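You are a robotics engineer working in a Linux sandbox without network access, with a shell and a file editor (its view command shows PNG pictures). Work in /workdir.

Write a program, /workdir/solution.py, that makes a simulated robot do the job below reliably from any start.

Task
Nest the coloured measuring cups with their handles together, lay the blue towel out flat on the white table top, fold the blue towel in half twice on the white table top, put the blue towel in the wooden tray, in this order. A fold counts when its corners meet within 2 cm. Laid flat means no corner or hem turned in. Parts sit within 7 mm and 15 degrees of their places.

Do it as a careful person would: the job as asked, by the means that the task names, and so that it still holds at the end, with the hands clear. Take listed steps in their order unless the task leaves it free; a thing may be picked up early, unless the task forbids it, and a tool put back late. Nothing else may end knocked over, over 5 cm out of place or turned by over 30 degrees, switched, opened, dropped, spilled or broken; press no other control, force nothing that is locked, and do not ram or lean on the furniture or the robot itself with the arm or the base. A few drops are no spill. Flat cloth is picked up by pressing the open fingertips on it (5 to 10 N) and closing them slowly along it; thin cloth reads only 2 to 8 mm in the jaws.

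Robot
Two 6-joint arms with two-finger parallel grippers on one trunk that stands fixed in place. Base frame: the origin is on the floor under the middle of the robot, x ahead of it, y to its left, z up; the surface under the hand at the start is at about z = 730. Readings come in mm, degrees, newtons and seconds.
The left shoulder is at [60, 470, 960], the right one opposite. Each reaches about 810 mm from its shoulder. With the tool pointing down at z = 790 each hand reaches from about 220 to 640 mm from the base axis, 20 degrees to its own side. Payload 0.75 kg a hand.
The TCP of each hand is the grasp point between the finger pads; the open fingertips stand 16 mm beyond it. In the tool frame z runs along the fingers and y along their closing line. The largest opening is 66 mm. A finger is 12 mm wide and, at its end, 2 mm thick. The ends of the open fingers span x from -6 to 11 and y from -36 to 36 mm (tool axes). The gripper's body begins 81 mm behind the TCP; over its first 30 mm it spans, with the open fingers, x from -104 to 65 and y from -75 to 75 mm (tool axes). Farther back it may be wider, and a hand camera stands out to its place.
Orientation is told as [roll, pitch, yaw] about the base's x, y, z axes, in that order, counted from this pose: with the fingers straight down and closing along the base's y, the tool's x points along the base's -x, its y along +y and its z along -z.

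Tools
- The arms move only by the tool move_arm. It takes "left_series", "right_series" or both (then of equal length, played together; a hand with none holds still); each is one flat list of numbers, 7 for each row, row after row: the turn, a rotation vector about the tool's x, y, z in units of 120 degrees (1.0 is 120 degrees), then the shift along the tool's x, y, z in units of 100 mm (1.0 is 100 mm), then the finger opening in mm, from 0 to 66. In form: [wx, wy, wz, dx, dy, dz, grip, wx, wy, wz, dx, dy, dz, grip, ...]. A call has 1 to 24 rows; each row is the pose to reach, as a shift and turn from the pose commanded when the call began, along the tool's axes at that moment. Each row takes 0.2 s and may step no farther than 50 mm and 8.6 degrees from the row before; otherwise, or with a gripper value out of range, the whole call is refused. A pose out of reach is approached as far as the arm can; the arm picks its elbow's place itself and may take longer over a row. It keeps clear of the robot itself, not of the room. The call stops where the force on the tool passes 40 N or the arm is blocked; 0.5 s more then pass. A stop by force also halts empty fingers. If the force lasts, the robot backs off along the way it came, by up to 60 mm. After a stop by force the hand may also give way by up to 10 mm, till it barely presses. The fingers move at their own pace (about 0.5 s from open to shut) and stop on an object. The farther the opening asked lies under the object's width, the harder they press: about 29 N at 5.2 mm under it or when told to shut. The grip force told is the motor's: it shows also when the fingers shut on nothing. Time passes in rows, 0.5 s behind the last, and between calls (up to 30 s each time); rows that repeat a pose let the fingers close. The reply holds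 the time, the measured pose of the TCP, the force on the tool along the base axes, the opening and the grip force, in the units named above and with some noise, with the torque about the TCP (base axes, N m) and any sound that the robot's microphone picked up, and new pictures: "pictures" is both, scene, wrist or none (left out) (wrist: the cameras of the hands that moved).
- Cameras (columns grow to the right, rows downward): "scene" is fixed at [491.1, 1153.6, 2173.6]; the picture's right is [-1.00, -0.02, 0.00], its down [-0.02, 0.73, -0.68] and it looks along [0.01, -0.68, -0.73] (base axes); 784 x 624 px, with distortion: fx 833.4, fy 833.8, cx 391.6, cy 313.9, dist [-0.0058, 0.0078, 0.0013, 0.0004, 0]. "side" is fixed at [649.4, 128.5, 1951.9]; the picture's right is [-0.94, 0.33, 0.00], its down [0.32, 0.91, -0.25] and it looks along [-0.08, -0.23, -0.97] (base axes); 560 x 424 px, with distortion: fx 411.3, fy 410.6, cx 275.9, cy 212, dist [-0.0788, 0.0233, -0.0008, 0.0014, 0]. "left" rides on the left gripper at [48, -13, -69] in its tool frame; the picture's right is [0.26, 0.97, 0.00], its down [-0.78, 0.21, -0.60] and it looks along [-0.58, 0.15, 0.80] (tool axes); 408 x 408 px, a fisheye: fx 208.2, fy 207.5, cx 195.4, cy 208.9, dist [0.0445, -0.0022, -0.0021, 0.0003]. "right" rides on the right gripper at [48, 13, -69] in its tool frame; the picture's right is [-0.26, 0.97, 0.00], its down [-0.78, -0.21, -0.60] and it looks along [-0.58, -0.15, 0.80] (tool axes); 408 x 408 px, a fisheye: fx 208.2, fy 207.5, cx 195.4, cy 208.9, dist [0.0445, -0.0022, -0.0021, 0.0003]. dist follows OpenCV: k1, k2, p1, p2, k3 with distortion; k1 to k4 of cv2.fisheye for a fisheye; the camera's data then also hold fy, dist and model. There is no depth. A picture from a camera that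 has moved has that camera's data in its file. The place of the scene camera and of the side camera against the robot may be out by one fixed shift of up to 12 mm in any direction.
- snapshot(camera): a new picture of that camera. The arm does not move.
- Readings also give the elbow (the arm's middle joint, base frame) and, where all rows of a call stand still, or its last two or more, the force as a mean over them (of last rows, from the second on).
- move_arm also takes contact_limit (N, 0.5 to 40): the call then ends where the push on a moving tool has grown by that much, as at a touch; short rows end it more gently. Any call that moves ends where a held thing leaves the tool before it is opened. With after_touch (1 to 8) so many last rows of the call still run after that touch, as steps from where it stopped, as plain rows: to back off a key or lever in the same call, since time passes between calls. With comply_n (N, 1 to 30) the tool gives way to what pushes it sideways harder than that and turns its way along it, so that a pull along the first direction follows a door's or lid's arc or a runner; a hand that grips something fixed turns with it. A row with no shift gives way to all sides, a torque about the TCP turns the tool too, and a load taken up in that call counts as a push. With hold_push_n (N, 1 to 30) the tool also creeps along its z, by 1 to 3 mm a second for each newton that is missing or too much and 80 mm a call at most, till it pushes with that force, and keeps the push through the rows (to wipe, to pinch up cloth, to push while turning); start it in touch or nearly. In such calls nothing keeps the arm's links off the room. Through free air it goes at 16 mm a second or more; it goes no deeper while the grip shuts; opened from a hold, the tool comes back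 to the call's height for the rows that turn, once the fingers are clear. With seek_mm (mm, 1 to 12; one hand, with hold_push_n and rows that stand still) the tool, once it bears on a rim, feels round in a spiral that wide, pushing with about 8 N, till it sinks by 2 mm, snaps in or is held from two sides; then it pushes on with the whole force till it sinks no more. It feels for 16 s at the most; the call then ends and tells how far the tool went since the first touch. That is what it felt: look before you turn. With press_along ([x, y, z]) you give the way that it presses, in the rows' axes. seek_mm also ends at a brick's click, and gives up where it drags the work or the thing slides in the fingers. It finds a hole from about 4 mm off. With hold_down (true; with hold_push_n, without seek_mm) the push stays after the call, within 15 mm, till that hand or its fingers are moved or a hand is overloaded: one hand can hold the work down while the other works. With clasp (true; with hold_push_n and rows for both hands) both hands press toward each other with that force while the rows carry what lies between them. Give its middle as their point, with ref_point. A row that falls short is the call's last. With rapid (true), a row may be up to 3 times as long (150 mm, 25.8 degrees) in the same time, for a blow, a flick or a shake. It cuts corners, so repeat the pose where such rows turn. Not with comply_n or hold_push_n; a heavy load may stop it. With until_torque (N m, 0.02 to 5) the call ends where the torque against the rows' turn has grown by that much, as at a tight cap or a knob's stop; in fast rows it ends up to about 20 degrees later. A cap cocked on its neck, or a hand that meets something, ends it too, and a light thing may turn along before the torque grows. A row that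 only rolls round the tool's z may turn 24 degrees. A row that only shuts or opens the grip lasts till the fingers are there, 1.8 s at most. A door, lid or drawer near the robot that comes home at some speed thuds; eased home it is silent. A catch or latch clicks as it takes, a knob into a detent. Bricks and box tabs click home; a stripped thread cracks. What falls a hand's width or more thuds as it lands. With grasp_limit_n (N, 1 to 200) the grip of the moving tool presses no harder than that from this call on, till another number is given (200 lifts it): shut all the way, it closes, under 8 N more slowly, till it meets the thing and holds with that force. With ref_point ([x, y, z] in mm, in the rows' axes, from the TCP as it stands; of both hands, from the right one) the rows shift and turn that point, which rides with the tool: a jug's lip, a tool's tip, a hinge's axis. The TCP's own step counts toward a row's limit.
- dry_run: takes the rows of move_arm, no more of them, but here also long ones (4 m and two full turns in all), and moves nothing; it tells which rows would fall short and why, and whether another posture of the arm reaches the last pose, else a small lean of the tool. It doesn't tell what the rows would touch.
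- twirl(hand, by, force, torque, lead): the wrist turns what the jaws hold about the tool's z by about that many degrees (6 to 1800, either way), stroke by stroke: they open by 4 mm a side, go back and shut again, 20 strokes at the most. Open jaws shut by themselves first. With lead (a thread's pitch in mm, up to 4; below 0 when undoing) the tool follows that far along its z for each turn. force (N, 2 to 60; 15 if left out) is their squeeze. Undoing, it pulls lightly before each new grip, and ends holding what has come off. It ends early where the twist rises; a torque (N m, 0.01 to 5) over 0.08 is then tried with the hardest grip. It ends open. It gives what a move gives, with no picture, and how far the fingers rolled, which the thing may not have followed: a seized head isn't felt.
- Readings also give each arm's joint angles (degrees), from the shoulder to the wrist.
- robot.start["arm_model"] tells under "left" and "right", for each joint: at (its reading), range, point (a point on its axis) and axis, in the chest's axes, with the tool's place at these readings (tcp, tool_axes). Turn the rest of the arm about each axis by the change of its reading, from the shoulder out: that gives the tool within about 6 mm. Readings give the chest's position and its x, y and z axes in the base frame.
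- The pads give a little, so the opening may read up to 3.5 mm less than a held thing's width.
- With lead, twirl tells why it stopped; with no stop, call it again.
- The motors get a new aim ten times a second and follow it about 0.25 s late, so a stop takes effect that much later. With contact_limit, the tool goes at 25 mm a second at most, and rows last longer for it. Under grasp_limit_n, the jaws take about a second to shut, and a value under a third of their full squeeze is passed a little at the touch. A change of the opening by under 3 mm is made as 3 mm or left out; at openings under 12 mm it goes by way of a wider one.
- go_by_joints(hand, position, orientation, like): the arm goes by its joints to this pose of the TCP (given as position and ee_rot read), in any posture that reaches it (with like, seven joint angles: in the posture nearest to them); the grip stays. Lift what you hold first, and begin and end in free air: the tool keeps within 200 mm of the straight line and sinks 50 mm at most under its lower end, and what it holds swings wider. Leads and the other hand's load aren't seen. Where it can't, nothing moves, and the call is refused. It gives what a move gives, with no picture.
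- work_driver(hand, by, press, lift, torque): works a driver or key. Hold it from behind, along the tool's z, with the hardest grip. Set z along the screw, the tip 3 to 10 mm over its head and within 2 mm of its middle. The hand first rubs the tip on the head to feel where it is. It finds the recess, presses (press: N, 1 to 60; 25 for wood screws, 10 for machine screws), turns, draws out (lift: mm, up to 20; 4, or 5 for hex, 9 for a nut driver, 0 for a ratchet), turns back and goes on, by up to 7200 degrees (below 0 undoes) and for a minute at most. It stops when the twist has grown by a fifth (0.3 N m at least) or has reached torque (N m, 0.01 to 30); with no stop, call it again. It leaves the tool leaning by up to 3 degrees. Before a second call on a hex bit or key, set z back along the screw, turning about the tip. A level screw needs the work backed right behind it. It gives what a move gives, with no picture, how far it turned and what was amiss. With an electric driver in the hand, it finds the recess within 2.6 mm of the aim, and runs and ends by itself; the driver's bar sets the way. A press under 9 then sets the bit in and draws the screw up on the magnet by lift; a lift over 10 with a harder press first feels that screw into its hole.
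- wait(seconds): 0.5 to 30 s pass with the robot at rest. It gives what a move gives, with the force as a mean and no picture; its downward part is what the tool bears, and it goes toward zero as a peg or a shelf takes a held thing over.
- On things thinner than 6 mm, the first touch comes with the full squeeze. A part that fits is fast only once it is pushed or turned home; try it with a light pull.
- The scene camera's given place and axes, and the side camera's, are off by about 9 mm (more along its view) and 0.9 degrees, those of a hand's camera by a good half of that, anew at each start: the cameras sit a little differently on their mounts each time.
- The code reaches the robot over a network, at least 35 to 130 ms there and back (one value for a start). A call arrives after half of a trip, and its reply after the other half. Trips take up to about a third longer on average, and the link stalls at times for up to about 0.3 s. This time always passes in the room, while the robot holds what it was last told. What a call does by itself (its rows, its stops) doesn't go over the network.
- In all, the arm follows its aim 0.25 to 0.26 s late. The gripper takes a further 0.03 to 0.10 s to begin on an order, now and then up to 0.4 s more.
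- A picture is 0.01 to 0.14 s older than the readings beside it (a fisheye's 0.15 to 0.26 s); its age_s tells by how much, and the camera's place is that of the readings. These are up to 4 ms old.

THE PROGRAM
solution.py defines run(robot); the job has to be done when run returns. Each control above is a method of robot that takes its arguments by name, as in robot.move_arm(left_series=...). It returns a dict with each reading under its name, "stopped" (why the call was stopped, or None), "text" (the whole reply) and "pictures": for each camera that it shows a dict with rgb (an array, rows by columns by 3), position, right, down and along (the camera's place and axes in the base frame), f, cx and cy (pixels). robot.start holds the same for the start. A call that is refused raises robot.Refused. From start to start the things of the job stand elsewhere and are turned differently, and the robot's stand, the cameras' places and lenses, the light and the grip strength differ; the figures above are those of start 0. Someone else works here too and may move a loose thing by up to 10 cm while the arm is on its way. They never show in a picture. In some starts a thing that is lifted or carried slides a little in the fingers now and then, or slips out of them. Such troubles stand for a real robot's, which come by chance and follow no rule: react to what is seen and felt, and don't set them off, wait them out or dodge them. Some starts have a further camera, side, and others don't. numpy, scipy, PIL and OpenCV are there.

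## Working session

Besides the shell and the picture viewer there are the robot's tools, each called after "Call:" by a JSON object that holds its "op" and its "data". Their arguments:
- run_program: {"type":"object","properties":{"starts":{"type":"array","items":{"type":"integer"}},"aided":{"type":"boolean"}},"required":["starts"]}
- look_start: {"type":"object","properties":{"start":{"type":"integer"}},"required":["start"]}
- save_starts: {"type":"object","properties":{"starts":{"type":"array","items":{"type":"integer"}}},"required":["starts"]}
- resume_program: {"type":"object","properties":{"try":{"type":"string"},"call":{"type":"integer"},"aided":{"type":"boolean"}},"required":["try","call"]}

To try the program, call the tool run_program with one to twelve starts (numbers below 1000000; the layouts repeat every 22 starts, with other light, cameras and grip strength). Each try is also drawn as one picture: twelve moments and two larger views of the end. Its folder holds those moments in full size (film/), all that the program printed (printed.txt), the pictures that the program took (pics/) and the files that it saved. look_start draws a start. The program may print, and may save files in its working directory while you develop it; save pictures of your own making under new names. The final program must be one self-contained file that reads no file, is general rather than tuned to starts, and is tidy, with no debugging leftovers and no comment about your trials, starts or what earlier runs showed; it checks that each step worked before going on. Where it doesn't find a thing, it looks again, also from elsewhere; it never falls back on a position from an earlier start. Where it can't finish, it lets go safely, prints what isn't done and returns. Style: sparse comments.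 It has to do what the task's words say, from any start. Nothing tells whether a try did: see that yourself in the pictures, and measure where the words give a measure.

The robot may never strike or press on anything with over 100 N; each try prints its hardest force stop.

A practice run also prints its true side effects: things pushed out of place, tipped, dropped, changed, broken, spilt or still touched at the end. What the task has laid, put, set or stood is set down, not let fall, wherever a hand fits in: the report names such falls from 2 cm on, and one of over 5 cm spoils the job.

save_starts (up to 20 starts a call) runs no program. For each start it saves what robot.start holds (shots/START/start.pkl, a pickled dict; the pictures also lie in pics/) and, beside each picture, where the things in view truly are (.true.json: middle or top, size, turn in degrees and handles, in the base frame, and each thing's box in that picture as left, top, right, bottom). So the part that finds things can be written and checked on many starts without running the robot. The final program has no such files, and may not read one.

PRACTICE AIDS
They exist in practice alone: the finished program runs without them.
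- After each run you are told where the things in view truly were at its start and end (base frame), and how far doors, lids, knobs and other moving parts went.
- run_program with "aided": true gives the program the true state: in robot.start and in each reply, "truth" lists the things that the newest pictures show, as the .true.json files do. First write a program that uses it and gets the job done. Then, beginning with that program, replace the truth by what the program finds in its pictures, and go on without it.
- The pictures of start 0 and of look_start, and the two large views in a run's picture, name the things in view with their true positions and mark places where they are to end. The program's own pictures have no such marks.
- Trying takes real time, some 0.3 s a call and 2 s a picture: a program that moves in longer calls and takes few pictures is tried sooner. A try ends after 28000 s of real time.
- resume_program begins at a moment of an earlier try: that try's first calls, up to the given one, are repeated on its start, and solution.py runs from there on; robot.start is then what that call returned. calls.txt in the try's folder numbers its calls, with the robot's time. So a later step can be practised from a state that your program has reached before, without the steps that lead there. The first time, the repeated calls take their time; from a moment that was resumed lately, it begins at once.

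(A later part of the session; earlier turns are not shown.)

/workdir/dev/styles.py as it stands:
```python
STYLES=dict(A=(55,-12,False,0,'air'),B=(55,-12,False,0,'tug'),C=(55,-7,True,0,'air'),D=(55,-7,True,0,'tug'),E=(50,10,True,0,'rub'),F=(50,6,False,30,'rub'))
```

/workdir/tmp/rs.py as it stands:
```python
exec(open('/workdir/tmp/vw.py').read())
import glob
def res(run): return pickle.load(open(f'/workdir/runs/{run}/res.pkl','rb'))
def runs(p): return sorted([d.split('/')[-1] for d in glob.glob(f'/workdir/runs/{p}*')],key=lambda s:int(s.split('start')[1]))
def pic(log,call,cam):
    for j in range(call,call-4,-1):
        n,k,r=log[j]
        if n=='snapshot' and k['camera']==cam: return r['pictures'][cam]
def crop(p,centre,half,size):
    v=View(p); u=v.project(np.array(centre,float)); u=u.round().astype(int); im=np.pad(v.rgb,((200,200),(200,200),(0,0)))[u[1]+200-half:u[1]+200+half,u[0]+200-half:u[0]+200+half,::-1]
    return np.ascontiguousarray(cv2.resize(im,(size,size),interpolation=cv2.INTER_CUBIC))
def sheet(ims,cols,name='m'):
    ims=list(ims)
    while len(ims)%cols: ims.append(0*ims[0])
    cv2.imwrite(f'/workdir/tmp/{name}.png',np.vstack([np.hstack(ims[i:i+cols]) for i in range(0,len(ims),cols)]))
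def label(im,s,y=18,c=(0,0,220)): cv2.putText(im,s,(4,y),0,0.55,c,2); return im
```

```bash
cd /workdir && sed -n 120,190p dev/ybase_old.py; for f in tmp/q/*.done; do echo "## $f"; cat $f; done; cat tmp/dry3.py; cat tmp/y.py; ls runs | tail -12
```

```text
        k=len(st)//2; sweep(rig,st[:k]); s.shot('drag','scene'); sweep(rig,st[k:k+8]); s.shot('drag','scene'); sweep(rig,st[k+8:]); s.final=t-s.skew; s.land(pin)
    def land(s,pin):
        rig,R=s.rig,s.rig.right; rig.lower({R:s.sc(pin,s.final,0,10)},[12,4]); s.shot('land','scene','right'); s.tell('landed',s.final-90); s.pin=pin
    def unscoop(s,opening=30,push=2):
        rig,R=s.rig,s.rig.right; os_=steps(6,opening)
        stroke(rig,{R:[shifted(s.sc(s.pin,s.final,o,10),UP*4) for o in os_]},os_,push); rise(rig,[R],80); s.shot('free','scene','right'); s.tell('stowed',s.final-90)
    def two(s,pins,inward,opening,lift=0,roll=None,high=4,most=20):
        out={}
        for arm,pin,lean in zip(s.rig.arms,pins,s.leans):
            o=max(opening,6); r=min(most,math.degrees(math.asin(min(1,high/o)))) if roll is None else roll
            between=-math.cos(math.radians(r))*heading(inward)+math.sin(math.radians(r))*UP
            out[arm]=tilted(fingertips(pin+between*o/2+UP*lift,inward+90,lean),r,inward)
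        return out
    def side_scoop(s,depth=40,inset=(25,25),push=6,leans=(-8,15),opening=OPEN):
        rig=s.rig; box=s.scan().rectangle(); s.tell('half',125); s.leans=leans; s.depth=depth; s.inset=inset
        e=unit(box[3]-box[0]); inward=bearing(e)-90; pins=[box[3]-inset[0]*e+depth*heading(inward),box[0]+inset[1]*e+depth*heading(inward)]
        say('pins',*pins,'strain',[round(strain(a,T)) for a,T in s.two(pins,inward,14).items()])
        hover(rig,s.two(pins,inward,opening),opening); alight(rig,s.two(pins,inward,opening)); s.shot('side0','left','right')
        os_=steps(opening,11); P=[s.two(pins,inward,o,2) for o in os_]; stroke(rig,{a:[p[a] for p in P] for a in rig.arms},os_,push); nip(rig,rig.arms); s.shot('side1','left','right'); s.tell('scooped',125)
        s.pins,s.inward=pins,inward; s.width=norm(pins[0]-pins[1])
    def st(s,c,h,b,roll=0,dw=3):
        n=heading(b+90); P=s.two([at(c,TABLE+h)+k*(s.width+dw)/2*n for k in(1,-1)],b,0,roll=roll)
        return {a:rolled(a,T,b) for a,T in P.items()}
    def udrape(s,x0=300,y=-60,back=40,endroll=0):
        rig=s.rig; m=(s.pins[0]+s.pins[1])/2; d=heading(s.inward); hang=292-s.depth+4
        sweep(rig,[s.st(m+x*d,h,s.inward,8) for x,h in((0,12),(10,70),(50,170),(70,hang+30))])
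        sweep(rig,[s.st((x0+60,y),hang+45,s.inward/2),s.st((x0,y),hang+40,0)]); s.shot('uhang','scene'); s.tell('uhang',0)
        path=draping(hang,hang+35)[:6]
        sweep(rig,[s.st((x0+x,y),h,0) for x,h in path],15); s.shot('ulaid','scene','left','right'); c=s.tell('ulaid',0)
        low=c[c[:,2]<760]; say('low',low.round(),'hands',[tip_of(a.tool()).round() for a in rig.arms]); s.low=low; s.y=y; s.turn=(x0+path[-1][0],path[-1][1])
    def uclose(s,back=40,endroll=0,dy=0):
        rig=s.rig; xe=s.low[:,0].min(); x1,h1=s.turn; xp=xe+back; y=s.y+dy+s.low[:,1].max()-5-(s.y+(s.width+3)/2+s.inset[0])
        sweep(rig,[s.st((x,y),h,0,r) for x,h,r in((xe+146,105,0),(xp+50,58,endroll/2),(xp+12,22,endroll),(xp,12,endroll))],12)
        s.end=[at((xp,y+k*(s.width+3)/2),TABLE+5) for k in(1,-1)]; rig.lower(s.two(s.end,0,0,roll=endroll),[7,2]); s.shot('uclosed','scene','left','right'); s.tell('closed',0)
    def uopen(s,to=46,push=0.5):
        rig=s.rig; os_=steps(6,to); P=[s.two(s.end,0,o,2,roll=0) for o in os_]; stroke(rig,{a:[p[a] for p in P] for a in rig.arms},os_,push); s.shot('uopen','left','right'); s.tell('opened',0)
        rise(rig,rig.arms); s.shot('ufree','scene','left','right'); s.tell('quarter',0)
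    def cfold(s,g=13,depth=40,push=6,lopen=66,lpush=9,place=(395,-110),trailing=45,airroll=0):
        rig=s.rig; L,R=rig.arms; f=FOLDS[1]; f.opening=66; f.insets=(17,depth); ch=s.scan(); s.tell('half',78)
        middle,width,lying,leans=s.find_crease(ch,f); rise(rig,[R],70)
        def P(c,w,b,roll=0,o=0,share=1,out=0):
            n=heading(b+90); l=s.bar(f,c,w,b,leans,roll)[L]; pin=c-w/2*n+g*heading(b); o=max(o,6); r=min(15,math.degrees(math.asin(min(1,4/o))))+out
            between=-math.cos(math.radians(r))*n+math.sin(math.radians(r))*UP
            return {L:l,R:tilted(tilted(fingertips(pin+between*o/2,b,s.lean),r,b+90),roll*0,b)}
        for s.lean in range(0,45,3):
            if max(strain(R,P(middle,width,lying,0,o)[R]) for o in (66,14))<565: break
        say('lean',s.lean,leans)
        A=P(middle,width,lying,0,66); hover(rig,{R:A[R]},66); alight(rig,A)
        if lopen<66: rig.fingers([L],lopen)
        rub(rig,[L],11,lpush); s.shot('c0','right')
        os_=steps(66,11); stroke(rig,{R:[shifted(P(middle,width,lying,0,o)[R],UP*2) for o in os_]},os_,push); nip(rig,rig.arms); s.shot('c1','left','right'); s.tell('pinched',78)
        d=heading(trailing); pl=at(place,TABLE)
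        st=[(middle+UP*h,width+w,lying,0) for h,w in((10,0),(40,2),(138,4))]+[(pl+x*d+UP*h,width+4,trailing if k else (lying+trailing)/2,roll) for k,(x,h,roll,_) in enumerate(f.stations)]
        st=[{a:rolled(a,T,x[2]) for a,T in P(*x).items()} for x in st]
        sweep(rig,st[:5]); s.shot('chang','scene','right'); s.tell('hang',trailing); sweep(rig,st[5:],15); s.shot('cland','scene','right'); s.tell('landed',trailing)
        rig.fingers(rig.arms,24); rig.follow({a:[outstretched(a,shifted(T,UP*h-x*d)) for x,h in((22,14),(34,70))] for a,T in st[-1].items()},step=15)
        s.shot('cfree','scene','right'); s.tell('quarter',trailing)
    def uopen2(s,to=30,push=3,shift=0):
        rig=s.rig; rub(rig,rig.arms,to,push,-shift*heading(0)); s.shot('uopen','left','right'); s.tell('opened',0); rise(rig,rig.arms,45); s.shot('ufree','scene','left'); s.tell('free',0)
    def pat(s,out=8,push=5):
        rig=s.rig; L,R=rig.arms; park(rig,R); p=s.end[0]-out*heading(0); T=lambda x,h:outstretched(L,fingertips(p-x*heading(0)+UP*h,0))
        L.grip=20; bring(rig,{L:T(0,60)}); rig.move(L,T(0,40)); rig.lower({L:T(0,0)},[28,20]); rig.move(L,T(3,12),T(8,3),step=3); rig.send({L:L.aims([L.goal]*3,push)},landed=True)
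        s.shot('pat','left'); s.tell('patted',0); rise(rig,[L]); s.shot('patted','scene','left'); s.tell('after',0)
def run(robot):
    global QUIET; QUIET=True
    rec=Rec(robot); rig=resume(rec,RUN,CALL); T=Lab(rig,[]); T.setup(rec); code=pop(); t0=time.time()
    try: exec(code,dict(globals(),T=T,rig=rig,rec=rec,L=rig.left,R=rig.right))
    except Exception as e: say(traceback.format_exc()[-500:])
    finally: rec.save(); pickle.dump(RES,open('res.pkl','wb')); say('clock',round(t0)%10000,round(time.time())%10000)
## tmp/q/01.done
T.reopen(); ch=T.scan(); T.tell('flat'); T.long_fold(ch); ch=T.scan(); T.tell('half')
p,yaw,lean=T.mid_pinch(ch); T.one_drape(p,yaw,lean,(430,-230),80,1); T.tell('quarter',80)
for depth,opening,high,most,push in((18,32,7,45,4),(36,52,6,20,5)):
    ch=T.scan(); b=ch.rectangle(); k=min(range(4),key=lambda k:(b[k]+b[k-3])[1]); inward=bearing(b[k-3]-b[k])+90; say('box',norm(np.roll(b,-1,0)-b))
    park(rig,L); pin=T.edge_grasp((b[k]+b[k-3])/2,inward,depth,opening,high,most,push); T.carry_back(pin,inward,depth); T.tell(f'moved {depth}',80)
T.scan()
## tmp/q/02.done
T.reopen(); ch=T.scan(); T.long_fold(ch,inset=30); ch=T.scan(); T.tell('half')
p,yaw,lean=T.mid_pinch(ch,inset=55,relax=False); T.one_drape(p,yaw,lean,(430,-230),80,1); T.tell('quarter',80)
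T.scan()
## tmp/q/03.done
T.finish1(); T.fold2(); T.scoop2(); T.hang_in(); T.unscoop()
## tmp/q/06.done
FOLDS[0].trailing=35; FOLDS[0].place=(375,-105)
T.finish1(); T.side_scoop(); T.udrape(); T.uclose(); T.uopen(); T.scan()
## tmp/q/07.done
FOLDS[0].place=(330,-50)
T.finish1(); T.cfold(); T.scan()
## tmp/q/08.done
FOLDS[0].trailing=35; FOLDS[0].place=(375,-105)
T.finish1(); T.side_scoop(inset=(30,38),push=8,leans=(-12,20)); T.udrape(); T.uclose(back=36); T.uopen2(); T.pat(); T.scan()
## tmp/q/10.done
FOLDS[0].trailing=3; FOLDS[0].place=(350,-125)
T.finish1(); T.spine(); T.lift((0,0,12),(8,4,60),(18,12,120)); T.shot('lifted','scene'); r=T.rel('lifted')
T.enter(92); T.trace(125); T.trace(round(r[0,0]-38)); T.bite(); T.udrape(); T.uclose(); T.uopen(); T.scan()
src=open('/workdir/tmp/dry2.py').read().split("cases=[")[0]; exec(src)
y=open('/workdir/dev/ybase.py').read(); exec(y[:y.index('def run(robot)')])
def dry(code,trailing,place):
    rig=FR(); T=Lab(rig,[]); rig.tw=T; T.heights=np.zeros(MAP.shape[:2],np.float32); T.lane=(-400,200); T.near=205; T.tray=standing(414,-475,0,736); rig.label='x'; T.rec=rig
    ch=FC(); ch.box=rect(at(place,TABLE)+107*heading(trailing),trailing,212,290); globals()['Chart']=lambda *a:ch
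    def shot(name,*a): rig.label='after '+name; _p(name,*[a.goal.round() for a in rig.arms])
    T.shot=shot; T.finish1=lambda:None; T.tell=lambda *a:np.array([[352,50,731.]]*4); T.rel=lambda *a:np.array([[200.,0,0]]*4); T.corners=lambda:ch.box
    exec(code,dict(globals(),T=T,rig=rig,L=rig.left,R=rig.right)); _p(rig.close,round(rig.t))
import glob
for f in sorted(glob.glob('/workdir/tmp/q/*.todo')):
    code=open(f).read(); exec(code.split('\n')[0]); dry(code,FOLDS[0].trailing,FOLDS[0].place)
exec(open('/workdir/tmp/rs.py').read())
def ysheet(rs,cols=6,size=300,only=None,half=110):
    ims=[]
    for r in rs:
        r=runs(r)[0]; log=load(r)
        for e in res(r):
            if 'tips' not in e or only and not re.match(only,e['label']): continue
            for j in range(e['call']-2,e['call']+1):
                n,k,x=log[j]
                if n!='snapshot' or any(log[i][0]!='snapshot' for i in range(j,e['call']+1)): continue
                p=x['pictures'][k['camera']]; o=[t for t in things(x) if 'towel' in t['name']]
                if k['camera'] in('scene','side'): im=crop(p,o[0]['centre'] if o else (420,-90,760),half if k['camera']=='scene' else int(half*0.75),size)
                else: im=np.ascontiguousarray(cv2.resize(p['rgb'][...,::-1],(size,size),interpolation=cv2.INTER_AREA if size<408 else cv2.INTER_CUBIC))
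                ims.append(label(im,r[:3]+' '+e['label']))
    sheet(ims,cols)
if __name__=='__main__':
    a=[x for x in sys.argv[1:] if '=' not in x]; k={x.split('=')[0]:(int(x.split('=')[1]) if x.split('=')[1].isdigit() else x.split('=')[1]) for x in sys.argv[1:] if '=' in x}; ysheet(a,**k)
055_start73
055_start74
055_start75
056_start72
057_start72
058_start72
059_start72
060_start72
061_start72
062_start72
063_start72
064_start72
```

```bash
cd /workdir && cat dev/devlib.py dev/e3.py; for r in 058 059 060 061 062 063 064; do for d in runs/${r}_*; do echo "## $d"; cut -c1-260 $d/printed.txt | head -14; done; done
```

```text
import pickle, time, copy
np.set_printoptions(precision=1, suppress=True, linewidth=200)
say=print
_dbg=[]
def print(*a,**k):
    if 'View' in globals() and not _dbg and QUIET: _dbg.append(open('dbg.txt','w'))
    say(*a,**(dict(file=_dbg[0],flush=True) if _dbg else {}))
QUIET=False
class Timeout(BaseException): pass
class Rec:
    limit=1e9
    def __init__(s, robot):
        s.rig=None; s.base=0; s.robot=robot; s.start=robot.start; s.Refused=robot.Refused; s.log=[('start',{},robot.start)]; s.last=robot.start; s.t=robot.start.get('t',0)
    def __getattr__(s,name):
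        f=getattr(s.robot,name)
        def g(**kw):
            if s.t>s.limit: raise Timeout()
            t0=time.time(); r=f(**kw); r['wall']=time.time()-t0; r['arms']=copy.deepcopy([a.__dict__ for a in s.rig.arms]) if s.rig else None; s.log.append((name,kw,r)); s.last=r; s.t=r.get('t',s.t); r.get('stopped') and print('STOP',r['stopped'][:60]); return r
        return g
    def save(s): print('wall',round(sum(r.get('wall',0) for _,_,r in s.log[1:])),'pics',round(sum(r.get('wall',0) for n,_,r in s.log[1:] if n=='snapshot')),'sim',round(s.t-s.start['t'])); pickle.dump(s.log,open('log.pkl','wb'))
def towel_truth(rec,cam='side'):
    r=rec.snapshot(camera=cam)
    for o in r.get('truth',[]) if isinstance(r.get('truth'),list) else r.get('truth',{}).get('things',[]):
        if 'towel' in o['name']: return o
def things(r):
    t=r.get('truth',[]); return t['things'] if isinstance(t,dict) else t
def true_cups(truth):
    out={}
    D=[120,90,82,70,61,52,39]
    for o in truth:
        if 'measure' in o['name']:
            i=int(np.argmin([abs(o['size'][1]-d) for d in D])); a=math.radians(o['yaw'])
            out[i]=np.array([o['centre'][0]-25*math.cos(a),o['centre'][1]-25*math.sin(a),o['yaw'],*o['foot_top_z'],o['tilt']])
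    return out
def keep(obj,name='state.pkl'):
    rig=obj.rig; rb=rig.robot; rig.robot=None
    d=dict(arms=[a.__dict__ for a in rig.arms],cups=[{k:v for k,v in c.__dict__.items() if k not in('pinches','stations')} for c in obj.cups],bare=obj.bare)
    pickle.dump(d,open(name,'wb')); rig.robot=rb
def restore(rec,path):
    d=pickle.load(open(path,'rb'))
    rig=Rig.__new__(Rig); rig.robot=rec; rig.stopped=None; rig.arms=[]
    for a in d['arms']:
        arm=Arm.__new__(Arm); arm.__dict__.update(a); rig.arms.append(arm)
    rig.left,rig.right=rig.arms; rec.rig=rig
    return rig,d
def gauge(run):
    d=pickle.load(open(f'/workdir/runs/{run}/survey.pkl','rb')); s=int(run.split('start')[1])%22
    import json,glob
    tr={}
    for f in glob.glob(f'/workdir/shots/{s}/pics/*.true.json'):
        t=json.load(open(f)); tr.update(true_cups(t['things'] if isinstance(t,dict) else t))
    ks=[k for k in tr if d['cups'][k]['pose'] is not None]
    A=np.array([tr[k][:2] for k in ks]); B=np.array([d['cups'][k]['pose'][:2,3] for k in ks])
    a,b=A-A.mean(0),B-B.mean(0); th=math.atan2((a[:,0]*b[:,1]-a[:,1]*b[:,0]).sum(),(a*b).sum())
    G=pose((0,0,0),turn(UP*math.degrees(th))); G[:2,3]=B.mean(0)-G[:2,:2]@A.mean(0)
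    return G
def tw(rec,G,label='',cam='side'):
    o=towel_truth(rec,cam)
    if o is None: print(label,'towel not in view'); return None
    c=carry(G,o['own_corners']); print(label,'call',len(rec.log)-1+rec.base,c.round().astype(int).tolist(),'open',o['lies_open'],'top',o['top_z'],{k:v for k,v in o.items() if k not in('name','centre','corners','top_z','own_corners','lies_open','box')} or ''); return c
def resume(rec,run,call):
    """call: number in calls.txt of that run"""
    log=pickle.load(open(f'/workdir/runs/{run}/log.pkl','rb'))
    total=int(open(f'/workdir/runs/{run}/calls.txt').read().strip().split('\n')[-1].split()[0]); i=call-(total-(len(log)-1)); assert i>0
    rig=Rig.__new__(Rig); rig.robot=rec; rig.stopped=None; rig.arms=[]
    for a in log[i][2]['arms']:
        arm=Arm.__new__(Arm); arm.__dict__.update(a); rig.arms.append(arm)
    rig.left,rig.right=rig.arms; rec.rig=rig; rec.base=call
    if 'left_width' in log[i][2]: rig.note(log[i][2])
    return rig
def report(rig): print('   ',*[f'{a.name} {tip_of(a.tool())} err {a.tool()[:3,3]-a.wanted()[:3,3]} w {a.width} g {a.squeeze} f {a.force};' for a in rig.arms])
def shots(rig,*names):
    rig.note(rig.robot.wait(seconds=0.5))
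    for n in names: rig.robot.snapshot(camera=n)
def meets(c): print('   meet 0-3',(c[0]-c[3]).round(),'1-2',(c[1]-c[2]).round(),'0-1',(c[0]-c[1]).round(),'3-2',(c[3]-c[2]).round())
def spread4(c): return round(max(norm(a-b) for a in c for b in c))
def truth_of(rec):
    for n,k,r in rec.log[::-1]:
        for o in things(r):
            if 'towel' in o['name']:
                c=np.array(o['own_corners']); d=lambda i,j:round(norm(c[i]-c[j]))
                return f"open {o['lies_open']} top {o['top_z']} sides {d(0,1),d(1,2),d(2,3),d(3,0)} diag {d(0,2),d(1,3)} {c.astype(int).tolist()}"
        if n=='snapshot': break
    return ''

def truth_towel(rec):
    for n,k,r in rec.log[::-1][:12]:
        for o in things(r):
            if 'towel' in o['name']: return o
def flaw(o):
    """how far each own corner is from the best fitting true rectangle"""
    c=np.array(o['own_corners'])[:,:2]; best=None
    for m in (1,-1):
        A=np.array([[-215,-146*m],[215,-146*m],[215,146*m],[-215,146*m]],float); w=np.ones(4)
        for _ in range(12):
            a,b=A-w@A/w.sum(),c-w@c/w.sum(); th=math.atan2((w*(a[:,0]*b[:,1]-a[:,1]*b[:,0])).sum(),(w[:,None]*a*b).sum())
            e=norm(a@turn(UP*math.degrees(th))[:2,:2].T-b); w=1/(9+e**2)
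        if best is None or e.sum()<best.sum(): best=e
    order=sorted(range(4),key=lambda k:(c[k,0]>c[:,0].mean(),-c[k,1]))
    return best[order].round().astype(int)
RES=[]
def probe(rig,label,*cams):
    rec=rig.robot
    if not hasattr(rec,'log'): return
    if cams!=('scene',): rig.note(rec.wait(seconds=0.5))
    for c in cams: rec.snapshot(camera=c)
    note(rec,label,w=[a.width for a in rig.arms],sq=[a.squeeze for a in rig.arms],tips=[tip_of(a.tool()) for a in rig.arms])
def note(rec,label,**k):
    o=None
    for n,kw,r in rec.log[::-1]:
        if n!='snapshot' or o is not None: break
        o=next((x for x in things(r) if 'towel' in x['name']),None)
    RES.append(dict(label=label,call=len(rec.log)-1,t=rec.t,o=o,**k))
import random, traceback, os
def pairs(o):
    c=np.array(o['own_corners']); return round(norm(c[0]-c[1])),round(norm(c[2]-c[3]))
class Dev(Towel):
    used=None; o=None; views=0; stage=0; trials=0; var=None
    def mark(s,m): rec=s.rig.robot; s.out.append(m); print('##',m,len(rec.log)-1,round(rec.t),truth_of(rec))
    def scan(s):
        chart=Towel.scan(s); rec=s.rig.robot; s.o=o=truth_towel(rec); share=chart.area/LENGTH/WIDTH; used,s.used=s.used,None; s.last=used
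        note(rec,'scan',share=share,used=used,laid=list(s.laid),truth=o)
        if o is None: s.mark('?')
        elif used=='F': s.mark('F'+'/'.join(map(str,flaw(o))))
        elif used=='rough': s.mark('r')
        elif used=='f1': s.mark(f'h{max(pairs(o))}')
        elif used=='f2': s.mark(f"q{spread4(np.array(o['own_corners']))}")
        elif used=='st': s.mark(f"e{spread4(np.array(o['own_corners']))}")
        return chart
    def trail(s):
        l=Towel.trail(s); s.mark(f't{l:.0f}'); return l
    def lies_flat(s,chart):
        o=s.o; rec=s.rig.robot
        if o is None or not chart.whole or o['lies_open']<0.93 or chart.area<0.9*LENGTH*WIDTH: return False
        f=flaw(o); fl=chart.flaws(*SIZES[0])
        if fl[0]<20 and fl[1]<20 and s.views<2 and s.last:
            s.views+=1; note(rec,'closeups',flaw=f,flaws=Chart(chart.views+s.corner_views(chart.rectangle())).flaws(*SIZES[0]),far=fl)
        return f.max()<=9 and o['lies_open']>=0.97 or (s.lays>=3 or rec.t>LIMIT-350) and f.max()<=28 and o['lies_open']>=0.95
    def folded(s,chart,folds):
        share=chart.area/LENGTH/WIDTH; note(s.rig.robot,'folded',folds=folds,flaws=chart.flaws(*SIZES[folds]),share=share,truth=truth_towel(s.rig.robot))
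        return chart.whole and abs(share*2**folds-0.98)<0.25
    def vary(s,fold):
        s.var=s.R.choice([5,9,13,17]),s.R.choice([54,66,66]),s.R.choice('TL'); fold.push,fold.opening=s.var[:2]
    def pinch_crease(s,poses,fold):
        rig=s.rig
        if fold is FOLDS[0] or s.var[2]=='T': Towel.pinch_crease(s,poses,fold)
        else:
            for arm in rig.arms: alight(rig,{arm:poses[arm]}); rub(rig,[arm],11,fold.push)
            nip(rig,rig.arms)
        note(rig.robot,'var',var=s.var if fold is FOLDS[1] else None)
    def fold(s,chart,fold):
        rig=s.rig; k=FOLDS.index(fold)+1
        if k==2:
            for n in range(s.trials):
                if n and n%3==0: chart=s.scan()
                s.vary(fold); note(rig.robot,'trial',n=n); middle,width,lying,leans=s.find_crease(chart,fold)
                s.pinch_crease(s.bar(fold,middle,width,lying,leans),fold); probe(rig,'shut','left','right')
                rub(rig,rig.arms,fold.opening,9); rise(rig,rig.arms)
            if s.trials: s.used='f1'; chart=s.scan()
            s.trials=0 if s.trials else 12; s.vary(fold); s.out.append(str(s.var).replace(' ','').replace("'",''))
        note(rig.robot,f'fold{k}',box=chart.rectangle()); Towel.fold(s,chart,fold); s.used=f'f{k}'; s.lays=0
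    def pick(s):
        d=s.R.choice([32,42]); s.scoop=(d,s.R.choice([5,8]),s.R.choice([68,50]),*s.R.choice([(d+6,5),(d+6,0.5),(22,0.5)]))
    def stow(s,box):
        rig=s.rig; first=box
        for n in range(3):
            s.pick(); note(rig.robot,'stowtrial',scoop=s.scoop,box=box,truth=s.o); park(rig,rig.left); s.scoop_up(box); s.lay_down(first.mean(0),135); s.used='st'
            chart=s.scan(); box=chart.rectangle()
            if not s.folded(chart,2): raise Trouble('spoilt')
        s.pick(); note(rig.robot,'stow',scoop=s.scoop,box=box,truth=s.o); Towel.stow(s,box)
    def stowed(s):
        ok,seen=Towel.stowed(s); o=truth_towel(s.rig.robot); note(s.rig.robot,'stowed',ok=ok,truth=o)
        s.mark(f"s{o and spread4(np.array(o['own_corners']))}{'+' if ok else '-'}"); return ok,seen
    def let_go(s):
        import sys; e=sys.exc_info()[1]
        if e is not None: note(s.rig.robot,'trouble',e=str(e)); s.used=None; s.mark('!'+str(e)[-9:].replace(' ','_'))
        Towel.let_go(s)
def run(robot):
    global QUIET; QUIET=True
    rec=Rec(robot); rec.limit=LIMIT; out=[]; R=random.Random(int(abs(robot.start['left_position'][0]*977+robot.start['right_position'][1]*131)*10))
    m=re.search(r'start(\d+)',os.getcwd())
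    try:
        rig=Rig(rec); rec.rig=rig; N=Nesting(rig); N.survey(); keep(N,'survey.pkl')
        N.nest(); park(rig,*rig.arms); keep(N); T=Dev(rig,N.cups); T.out=out; T.R=R; T.trials=12*(int(m[1])%2 if m else R.randrange(2)); T.mark(f'N{round(rec.t)}/{len(N.failed)}')
        for k in range(6):
            try:
                T.finish(); T.mark(f'DONE{rec.t:.0f}')
                if rec.t>LIMIT-300: break
            except Trouble as e: T.mark('!!'+str(e)[-9:])
            except Exception as e: print(traceback.format_exc()); T.mark('CRASH '+repr(e)[:40]); T.let_go()
    except (Trouble,Timeout) as e: out.append('END '+str(e))
    finally: rec.save(); pickle.dump(RES,open('res.pkl','wb')); say(' '.join(out))
LIMIT=1650
## runs/058_start72
flat 612 h 291 294 | 393 396 [[244, -260, 1], [277, 131, 1], [571, 121, 1], [535, -273, 13]] top 749.0
shifts [-1.8 -0.4]
jaws [5.0, 2.6]
half 646 h 30 36 | 420 426 [[470, -328, 1], [522, 89, 1], [508, 122, 1], [481, -303, 14]] top 765.0
shift 23.9 lean 0 box [411.1 142.9 449.1 121.8]
jaw 4.5 8.9
landed 679 q 71 q3 33 [[-5, 16, 1], [-2, -17, 1], [6, 0, 1], [-61, 21, 1]] top 775.0 [65.7, 4.4]
quarter 687 q 72 q3 34 [[-5, 17, 1], [-2, -17, 1], [7, 1, 1], [-62, 19, 1]] top 770.0 [65.7, 24.4]
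box [206.5 130.2 229.6 147.9]
edge jaw 6.5 8.8
moved 18 726 q 73 q3 59 [[17, 17, 1], [19, -7, 1], [-36, -10, 1], [-23, 53, 1]] top 777.0 [65.7, 24.4]
box [178.8 133.7 220.5 155.5]
edge jaw 6.2 13.8
moved 36 765 q 86 q3 86 [[20, 31, 1], [20, -2, 7], [-40, -29, 15], [-4, 42, 1]] top 774.0 [65.7, 24.1]
## runs/059_start72
shifts [ 0.3 -0.3]
jaws [2.8, 2.8]
half 647 h 27 25 | 426 425 [[477, -325, 1], [494, 101, 1], [508, 122, 1], [483, -302, 14]] top 753.0
shift 4.7 lean 0 box [406.8 145.4 446.  132.2]
jaw 2.4 15.1
landed 682 q 108 q3 108 [[-3, 57, 5], [9, -6, 1], [-6, -51, 1], [-23, 7, 1]] top 773.0 [65.6, 2.4]
quarter 686 q 110 q3 110 [[-5, 57, 3], [9, -5, 2], [-4, -52, 1], [-25, 6, 1]] top 769.0 [65.6, 24.4]
clock 5653 5822
## runs/060_start72
half 622 q 302 q3 302 [[102, 2, 1], [98, 1, 2], [-200, -3, 1], [-174, 18, 1]] top 739.0 [65.7, 65.5]
pinched 659 q 253 q3 253 [[88, 3, 1], [76, 1, 2], [-164, -4, 1], [-142, 16, 1]] top 754.0 [5.2, 12.2]
quarter 671 q 60 q3 60 [[27, 10, 1], [5, -4, 1], [-31, -6, 1], [-12, 8, 1]] top 758.0 [24.0, 23.6]
lean 30 pin [546.2 -44.9 730. ]
scooped 699 q 46 q3 46 [[22, -2, 1], [1, 9, 15], [-23, -7, 1], [-6, 11, 0]] top 757.0 [65.5, 3.7]
landed 720 q 466 q3 413 [[-101, 171, 4], [107, -185, 23], [-7, 15, 31], [-325, -12, 9]] top 783.0 [65.5, 2.1]
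stowed 725 q 475 q3 420 [[-102, 172, 4], [113, -189, 13], [-11, 17, 32], [-327, -10, 9]] top 783.0 [65.5, 29.7]
clock 6033 6307
## runs/061_start72
half 623 q 305 q3 305 [[105, 2, 1], [96, -2, 2], [-201, 0, 1], [-171, 15, 1]] top 743.0 [65.8, 66.0]
pins [472.6  98.2 730. ] [342.4  -0.6 730. ] strain [498, 530]
scooped 639 q 262 q3 262 [[85, 7, 6], [88, 6, 13], [-173, -13, 1], [-148, 7, 1]] top 757.0 [4.6, 5.8]
uhang 647 q 261 q3 259 [[-2, -14, 293], [-2, -14, 299], [4, 28, 43], [-16, 4, 39]] top 1045.0 [4.2, 2.3]
ulaid 654 q 220 q3 220 [[58, -13, 129], [56, -14, 134], [-115, 26, 1], [-122, -3, 15]] top 877.0 [4.1, 2.3]
low [[337.  75. 731.]
 [330.  46. 745.]] hands [array([511.,  21., 858.]), array([ 509., -143.,  862.])]
closed 661 q 53 q3 53 [[11, -13, 11], [11, -12, 19], [-21, 26, 1], [-29, -3, 15]] top 762.0 [4.1, 2.3]
opened 665 q 46 q3 46 [[17, -13, 4], [-5, -11, 9], [-11, 23, 1], [-19, -6, 15]] top 756.0 [45.6, 45.6]
quarter 668 q 46 q3 46 [[18, -13, 4], [-7, -11, 6], [-10, 23, 1], [-18, -6, 15]] top 756.0 [45.6, 45.6]
clock 6676 6855
## runs/062_start72
half 622 q 302 q3 302 [[103, 2, 1], [97, 0, 2], [-200, -3, 1], [-175, 19, 1]] top 739.0 [65.7, 65.5]
lean 30 [24 20]
pinched 655 q 291 q3 291 [[99, 1, 1], [92, 0, 3], [-191, -1, 1], [-165, 18, 1]] top 760.0 [4.6, 6.7]
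hang 661 q 39 q3 39 [[0, 0, 13], [18, -3, 34], [-18, 3, 21], [3, 23, 29]] top 893.0 [4.3, 2.4]
landed 666 q 51 q3 49 [[7, 2, 1], [19, 4, 17], [-26, -6, 1], [-31, 13, 13]] top 763.0 [4.4, 2.4]
quarter 670 q 49 q3 49 [[3, 2, 1], [22, 5, 9], [-25, -7, 1], [-27, 13, 12]] top 761.0 [24.4, 24.4]
clock 7311 7492
## runs/063_start72
half 623 q 304 q3 304 [[104, 3, 1], [97, -1, 2], [-200, -2, 1], [-172, 16, 1]] top 742.0 [65.8, 66.0]
pins [468.2  95.9 730. ] [352.8   6.4 730. ] strain [500, 523]
scooped 640 q 265 q3 265 [[84, 6, 1], [90, 8, 18], [-174, -14, 1], [-151, 8, 1]] top 762.0 [3.5, 2.9]
uhang 649 q 265 q3 260 [[0, -21, 294], [-2, -17, 311], [1, 38, 57], [-16, 13, 48]] top 1051.0 [3.4, 2.0]
ulaid 655 q 212 q3 212 [[53, -18, 128], [47, -17, 145], [-99, 35, 1], [-116, 7, 14]] top 882.0 [3.4, 2.0]
low [[361.  86. 731.]
 [344.  58. 744.]] hands [array([512.,  15., 863.]), array([ 508., -134.,  862.])]
closed 663 q 67 q3 59 [[17, -5, 7], [17, -4, 25], [-35, 9, 1], [-46, -23, 14]] top 762.0 [3.4, 2.0]
opened 667 q 54 q3 46 [[12, 0, 3], [12, -8, 24], [-24, 9, 1], [-36, -22, 14]] top 758.0 [29.9, 30.2]
free 669 q 54 q3 44 [[13, 0, 3], [10, -8, 26], [-23, 8, 1], [-35, -23, 14]] top 759.0 [30.0, 30.4]
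patted 683 q 43 q3 29 [[6, 1, 3], [9, -8, 3], [-15, 8, 1], [-27, -24, 14]] top 752.0 [19.1, 30.4]
after 685 q 41 q3 23 [[7, -1, 3], [6, -6, 4], [-13, 7, 1], [-25, -25, 14]] top 752.0 [19.0, 30.4]
clock 7542 7742
## runs/064_start72
half 622 q 303 q3 303 [[-8, 103, 1], [-6, 97, 2], [15, -199, 1], [-7, -174, 1]] top 739.0 [65.7, 65.5]
box [[349.0, 20.0], [367.0, -270.0], [582.0, -255.0], [562.0, 42.0]]
spine jaw 2.5 7.2
lifted 639 [[196, -10, 3], [193, -16, 1], [167, 260, 1], [186, 288, 1]] [65.7, 2.5]
traced 654 [[175, -3, 3], [173, -14, 1], [163, 256, 1], [180, 285, 1]] [29.7, 2.5]
traced 657 [[197, -5, 1], [191, 6, 3], [162, 256, 1], [179, 285, 1]] [29.8, 2.5]
bitten 663 [[196, 2, 3], [190, 15, 14], [162, 256, 1], [179, 285, 1]] [3.3, 2.5]
uhang 673 q 317 q3 317 [[-17, 19, 331], [-4, 22, 313], [20, -41, 22], [-16, -17, 58]] top 1069.0 [2.8, 2.5]
span 167.12015363390907 [array([-0.3,  0.3, -4.3]), array([-3.4, -3.2, -2.7])]
ulaid 680 q 242 q3 242 [[48, 21, 146], [70, 23, 137], [-118, -44, 1], [-100, -29, 14]] top 882.0 [2.8, 2.4]
low [[353.0, -10.0, 731.0], [374.0, 0.0, 744.0]] hands [array([544., -29., 866.]), array([ 506., -189.,  868.])]
^^^^^^^^^^^^^^^^^^^^^^^^^^^^^^^^^^^^^^^^^^^^^^^^^^^^^^^^^^^^^^^^^^^^^^^^^^^^^^^^^^^^^
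  File "solution.py", line 1508, in sweep
    rig.follow({arm: [station[arm] for station in stations] for arm in stations[0]}, step=step)
```

Call:
{"op": "resume_program", "data": {"try": "055_start72", "call": 427, "aided": true}}

```text
start 72: the program ran to its end; ended at 701 s after 92 calls; force stops 0; side effects: none; picture: runs/065_start72/film.png
truly, at the start (base frame, mm): plastic measure middle [520.0, 187.0, 753.0], turned 2.0 degrees; plastic measure middle [644.0, -54.0, 753.0], turned -12.0 degrees; plastic measure middle [290.0, 296.0, 753.0], turned 106.0 degrees; plastic measure middle [330.0, 135.0, 752.0], turned -177.0 degrees; plastic measure middle [539.0, 321.0, 752.0], turned -12.0 degrees; plastic measure middle [375.0, 22.0, 752.0], turned -179.0 degrees; plastic measure middle [256.0, -59.0, 751.0], turned -8.0 degrees; blue towel middle [467.0, -225.0, 763.0], its own corners [[522.0, -235.0, 731.0], [405.0, -333.0, 731.0], [485.0, -299.0, 757.0], [450.0, -86.0, 731.0]], 19% lying open; white table top top [545.0, -140.0, 730.0], turned 90.0 degrees; wooden tray top [414.0, -475.0, 736.0], turned -94.0 degrees
truly, at the end (base frame, mm): plastic measure middle [432.0, 303.0, 753.0], turned 58.0 degrees; plastic measure middle [434.0, 304.0, 757.0], turned 58.0 degrees; plastic measure middle [433.0, 304.0, 761.0], turned 58.0 degrees; plastic measure middle [429.0, 303.0, 764.0], turned 60.0 degrees; plastic measure middle [428.0, 304.0, 768.0], turned 57.0 degrees; plastic measure middle [427.0, 305.0, 771.0], turned 55.0 degrees; plastic measure middle [429.0, 304.0, 775.0], turned 58.0 degrees; blue towel middle [439.0, -91.0, 735.0], its own corners [[355.0, 4.0, 731.0], [359.0, 6.0, 736.0], [389.0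, 18.0, 731.0], [373.0, 10.0, 734.0]], 27% lying open; white table top top [545.0, -140.0, 730.0], turned 90.0 degrees; wooden tray top [414.0, -475.0, 736.0], turned -94.0 degrees; wooden tray middle [414.0, -475.0, 745.0], turned -94.0 degrees
half 622 q 303 q3 303 [[-17, 102, 1], [-14, 96, 2], [31, -197, 1], [7, -174, 1]] top 743.0 [65.7, 65.5]
box [[338.0, 10.0], [380.0, -279.0], [593.0, -247.0], [548.0, 48.0]]
spine jaw 2.9 7.9
page 641 [[206, 2, 4], [205, -5, 3], [182, 272, 1], [201, 300, 1]] [65.7, 2.8]
in 656 [[211, 7, 14], [209, 3, 16], [182, 272, 1], [201, 300, 1]] [65.7, 2.8]
back 659 [[208, 5, 25], [210, 8, 25], [181, 272, 1], [200, 300, 1]] [65.7, 2.8]
bitten 665 [[209, 6, 33], [210, 12, 37], [182, 269, 1], [201, 295, 1]] [3.3, 2.8]
uhang 674 q 295 q3 295 [[-10, 11, 332], [-2, 13, 333], [11, -24, 41], [-16, -34, 55]] top 1067.0 [2.6, 2.8]
span 166.36795913739996 [array([ 4. , -7.8,  0.8]), array([-3.4, -2.4, -2.8])]
ulaid 680 q 214 q3 214 [[46, 11, 158], [47, 11, 159], [-94, -22, 1], [-99, -39, 15]] top 890.0 [2.6, 2.8]
low [[372.0, 14.0, 731.0], [367.0, -3.0, 745.0]] hands [array([529.,  18., 865.]), array([ 529., -149.,  867.])]
closed 688 q 39 q3 39 [[-7, -3, 33], [-4, -2, 36], [11, 5, 1], [-4, -2, 6]] top 766.0 [3.1, 2.8]
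quarter 693 q 37 q3 37 [[-13, -5, 1], [-9, -3, 6], [21, 9, 1], [5, 1, 4]] top 751.0 [13.9, 13.8]
clock 9224 9423
```

```bash
cd /workdir && python3 tmp/y.py 065 cols=5 size=340 half=80
```

```text
(no output)
```

View /workdir/tmp/m.png

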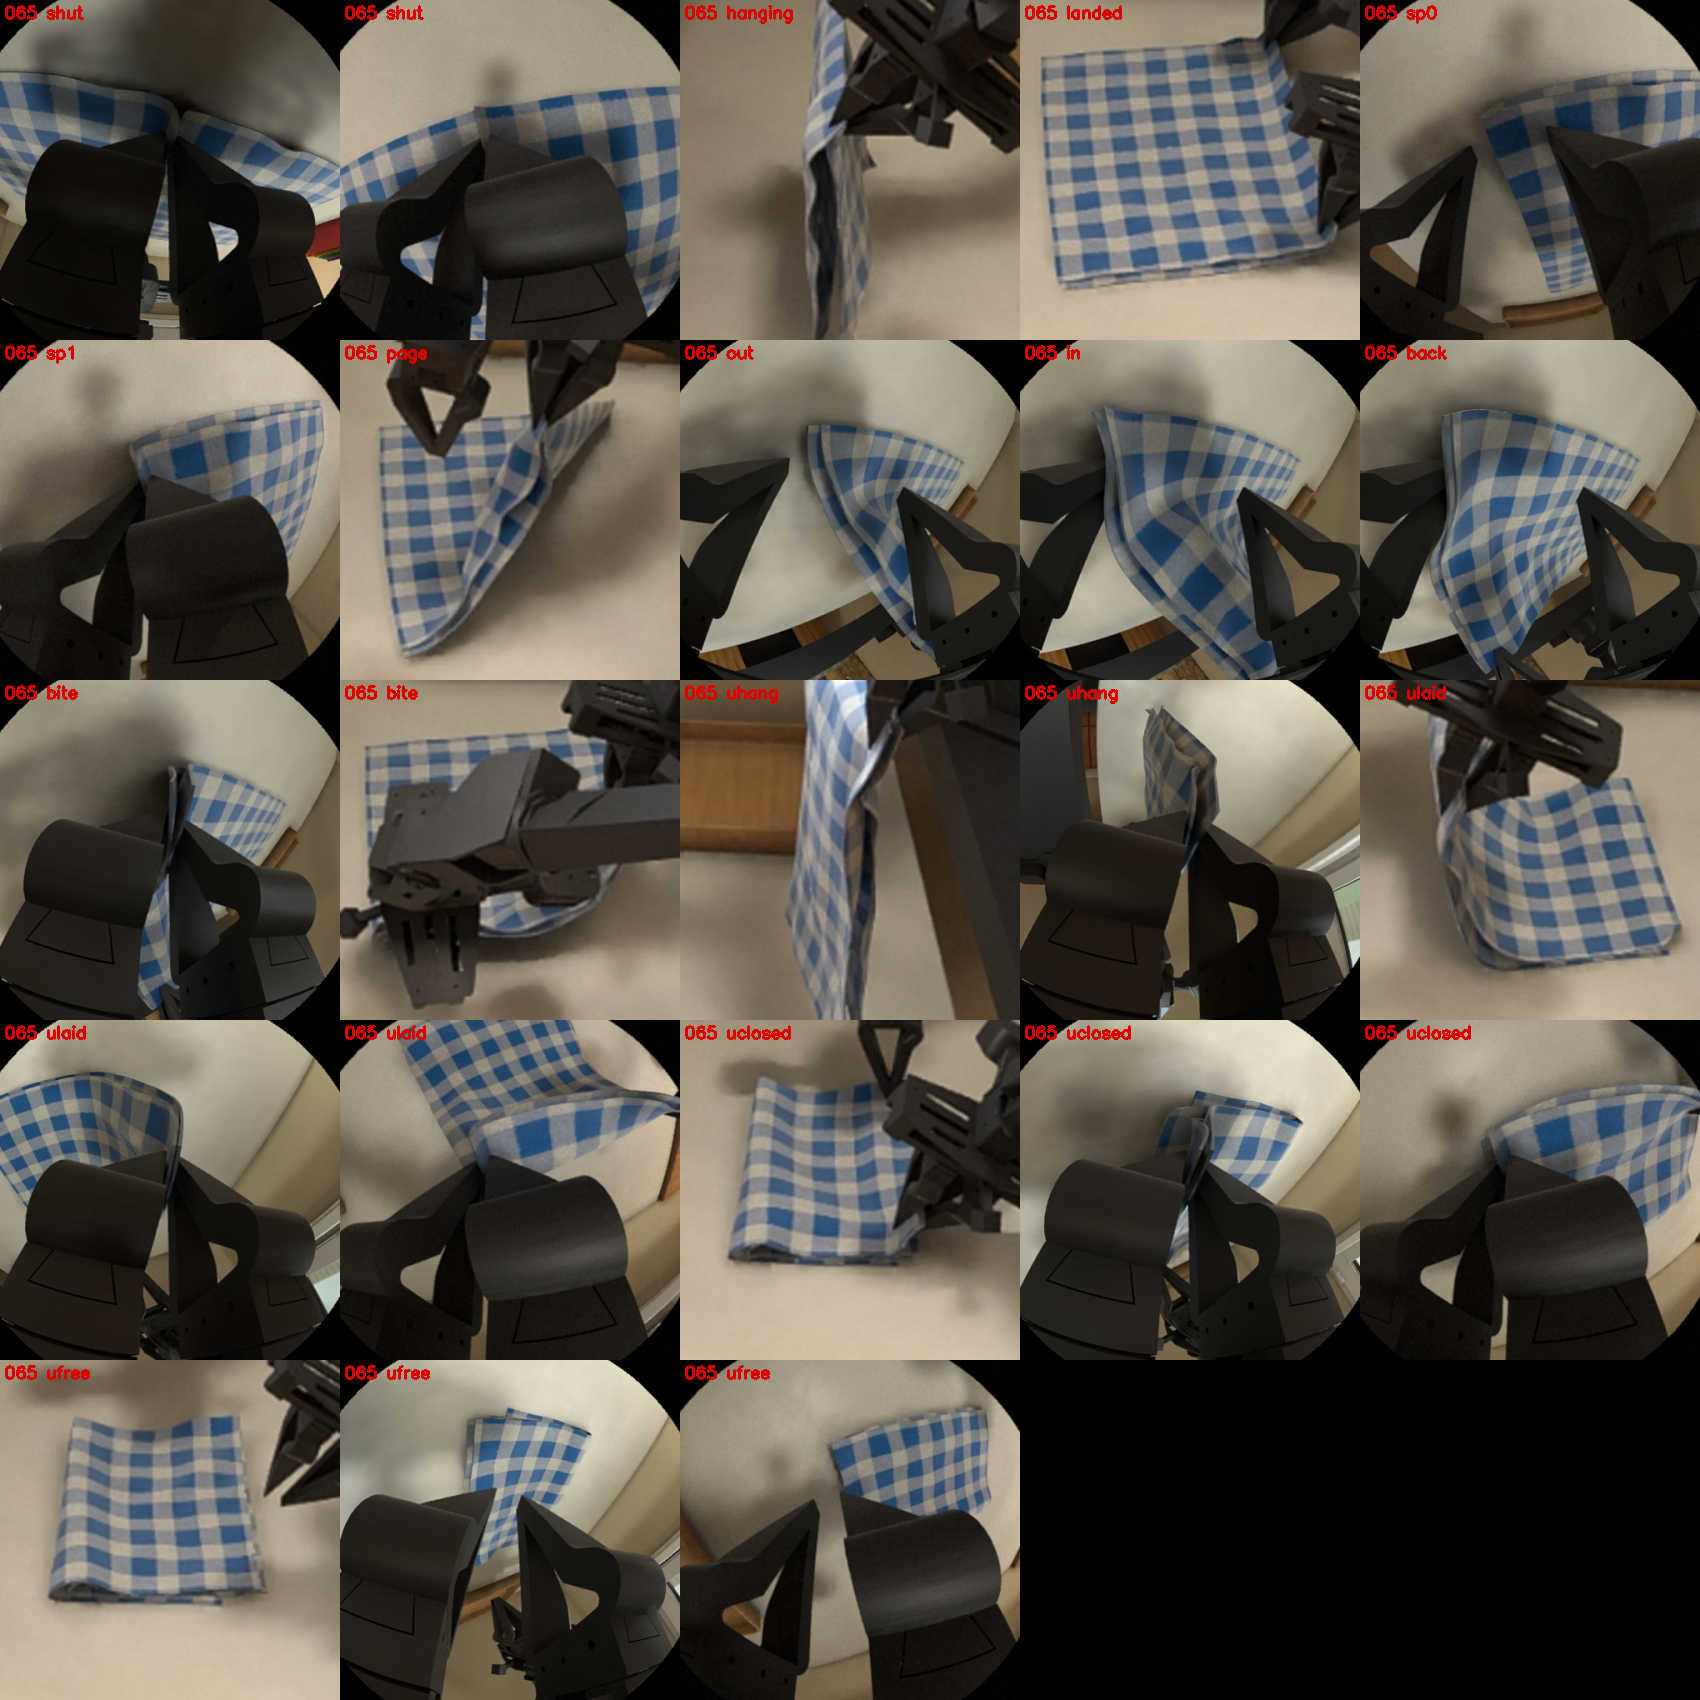

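```bash
cd /workdir && python3 tmp/y.py 058 060 cols=6 size=280 half=90 'only=edge1|hang3|land3|lifted|over|land$|free'; cat tmp/dry2.py | head -60
```

```text
exec(open('/workdir/tmp/vw.py').read())
log=load('025_start0'); base=[r for n,k,r in log if 'left_width' in r][-1]
from scipy.spatial import ConvexHull
from scipy.optimize import nnls
PARTS=[np.vstack([finger_points(50,-1),finger_points(50,1)])[[0,1,2,3,44,45,46,47,48,49,50,51,92,93,94,95]],np.array([[x,y,z] for x in (35,68) for y in (-32,32) for z in (-58,-100)],float),
  np.array([[x,side*y,z] for x,y in ((-104,10),(-60,45),(0,75),(35,55),(65,10)) for side in (-1,1) for z in (-81,-111)],float),np.array([45*heading(a)+UP*z for a in range(0,360,45) for z in (-111,-230)])]
def hulld(A,B):
    M=np.vstack([np.c_[A.T,-B.T],1e3*np.r_[np.ones(len(A)),np.zeros(len(B))],1e3*np.r_[np.zeros(len(A)),np.ones(len(B))]]); M[:3]-=np.outer(A.mean(0),np.r_[np.ones(len(A)),-np.ones(len(B))])
    return nnls(M,np.r_[0,0,0,1e3,1e3])[1]
def apart(A,B):
    if min(norm(carry(A,(0,0,z))-carry(B,(0,0,z))) for z in (0,-100,-200))>330: return 120
    return min(hulld(carry(A,a),carry(B,b)) for a in PARTS for b in PARTS)
class FR(Rig):
    def __init__(s):
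        s.arms=[mkarm(a) for a in copy.deepcopy(log[-1][2]['arms'])]; s.left,s.right=s.arms; s.left.offset=np.zeros(3); s.right.offset=np.zeros(3); s.stopped=None; s.robot=s; s.t=0; s.close={}
    def wait(s,seconds): s.t+=seconds
    def note(s,r): pass
    def look(s,*a): s.t+=1; return [None]
    def send(s,aims,grips=None,landed=False,**k):
        for arm,qs in aims.items():
            Q=np.array([arm.aim]+list(qs)); st=np.abs(np.diff(Q,axis=0)).max()
            for q in qs:
                T=arm.tool(q); w=T[:3,3]-200*T[:3,2]
                if clearance(T)<0 or (w[0]<165 and w[2]<1050 and abs(w[1])<380) or q[4]<12 or st>14 or arm.room(q)<1 or (s.tw.heights is not None and s.tw.touches(T) and s.label!='stow') or (arm is s.right and w[1]<s.tw.tray[1,3]-150): print('     !',s.label,arm.name,'tip',tip_of(T).round(),'wrist',w.round(),'q',q.round(),'step',round(st),'touch',s.tw.touches(T)); break
            arm.aim=qs[-1]; arm.q=arm.goal.copy()
            if grips and arm in grips: arm.grip=grips[arm][-1]
            arm.width=max(arm.grip,3); arm.squeeze=8
        s.t+=0.7+0.2*len(qs)
        d=min(apart(*[a.tool(aims[a][k] if a in aims else a.q) for a in s.arms]) for k in range(len(qs))); s.close[s.label]=min(s.close.get(s.label,999),round(d))
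class C:
    def __init__(s,p,inw,sq=True): s.tip=s.apex=at(p,TABLE); s.inward=inw; s.square=sq; s.blunt=2; s.angle=90

class FC:
    mask=np.ones(MAP.shape[:2],np.uint8); corners=[]; views=[]; shade=None
    def bites(s,c,o): return [(c.tip+11*heading(c.inward+45*k)+30*heading(c.inward-45*k),c.inward+45*k) for k in (1,-1)]
    def hem(s,a,b): return 0.9
    def rectangle(s): return s.box
note=probe=lambda *a,**k:None
QUIET=False; _p=say
def print(*a,**k): (a and str(a[0]).startswith('     !')) and _p(*a)
mosaic=lambda *a:(None,None); dark_stripe=lambda *a:6.5
def rect(m,ang,across,along):
    d,n=heading(ang),heading(ang+90); return np.array([m-across/2*d+along/2*n,m-across/2*d-along/2*n,m+across/2*d-along/2*n,m+across/2*d+along/2*n])
exec(open('/workdir/dev/styles.py').read())
cases=[(255,(420,240),(555,-499,-3)),(205,(410,280),(493,-441,8)),(255,(410,180),(458,-545,1)),(255,(520,180),(458,-545,1)),(155,(450,230),(431,-489,11)),(205,(410,280),(369,-520,5)),(205,(410,280),(484,-560,-6))]
for near,nest,tray in cases:
    rig=FR(); cups=[Cup(*k) for k in CUP_KINDS]
    for i,c in enumerate(cups): c.foot=TABLE+4*i; c.pose=standing(*nest,30,c.foot)
    tw_=Towel(rig,cups); rig.tw=tw_; tw_.near=near; tw_.tray=standing(*tray,736); find_tray=lambda v:standing(*tray,736); rig.label='tray'
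    tw_.look_at_tray(); S=tw_.site(); _p('==',near,nest,tray,'mid',tw_.middle,'site',S); out=[]
    ch=FC(); Chart=lambda v,*a:ch
    def do(label,f):
        rig.label='scan'; tw_.scan(); rig.label=label; t=rig.t
        try: r=f(); out.append(f"{label}:{round(rig.t-t)}"+('' if r in (None,True) else 'NO'))
        except Trouble as e: _p('  ',label,'TROUBLE',e)
    y=tw_.middle
    for L in (290,490):
        hanging_length=lambda *a:L
        ch.corners=[C((350,20),-90),C((310,y-100),10)]; do(f'double{L}',lambda:tw_.double_over(ch))
    def rough(a,b):
```

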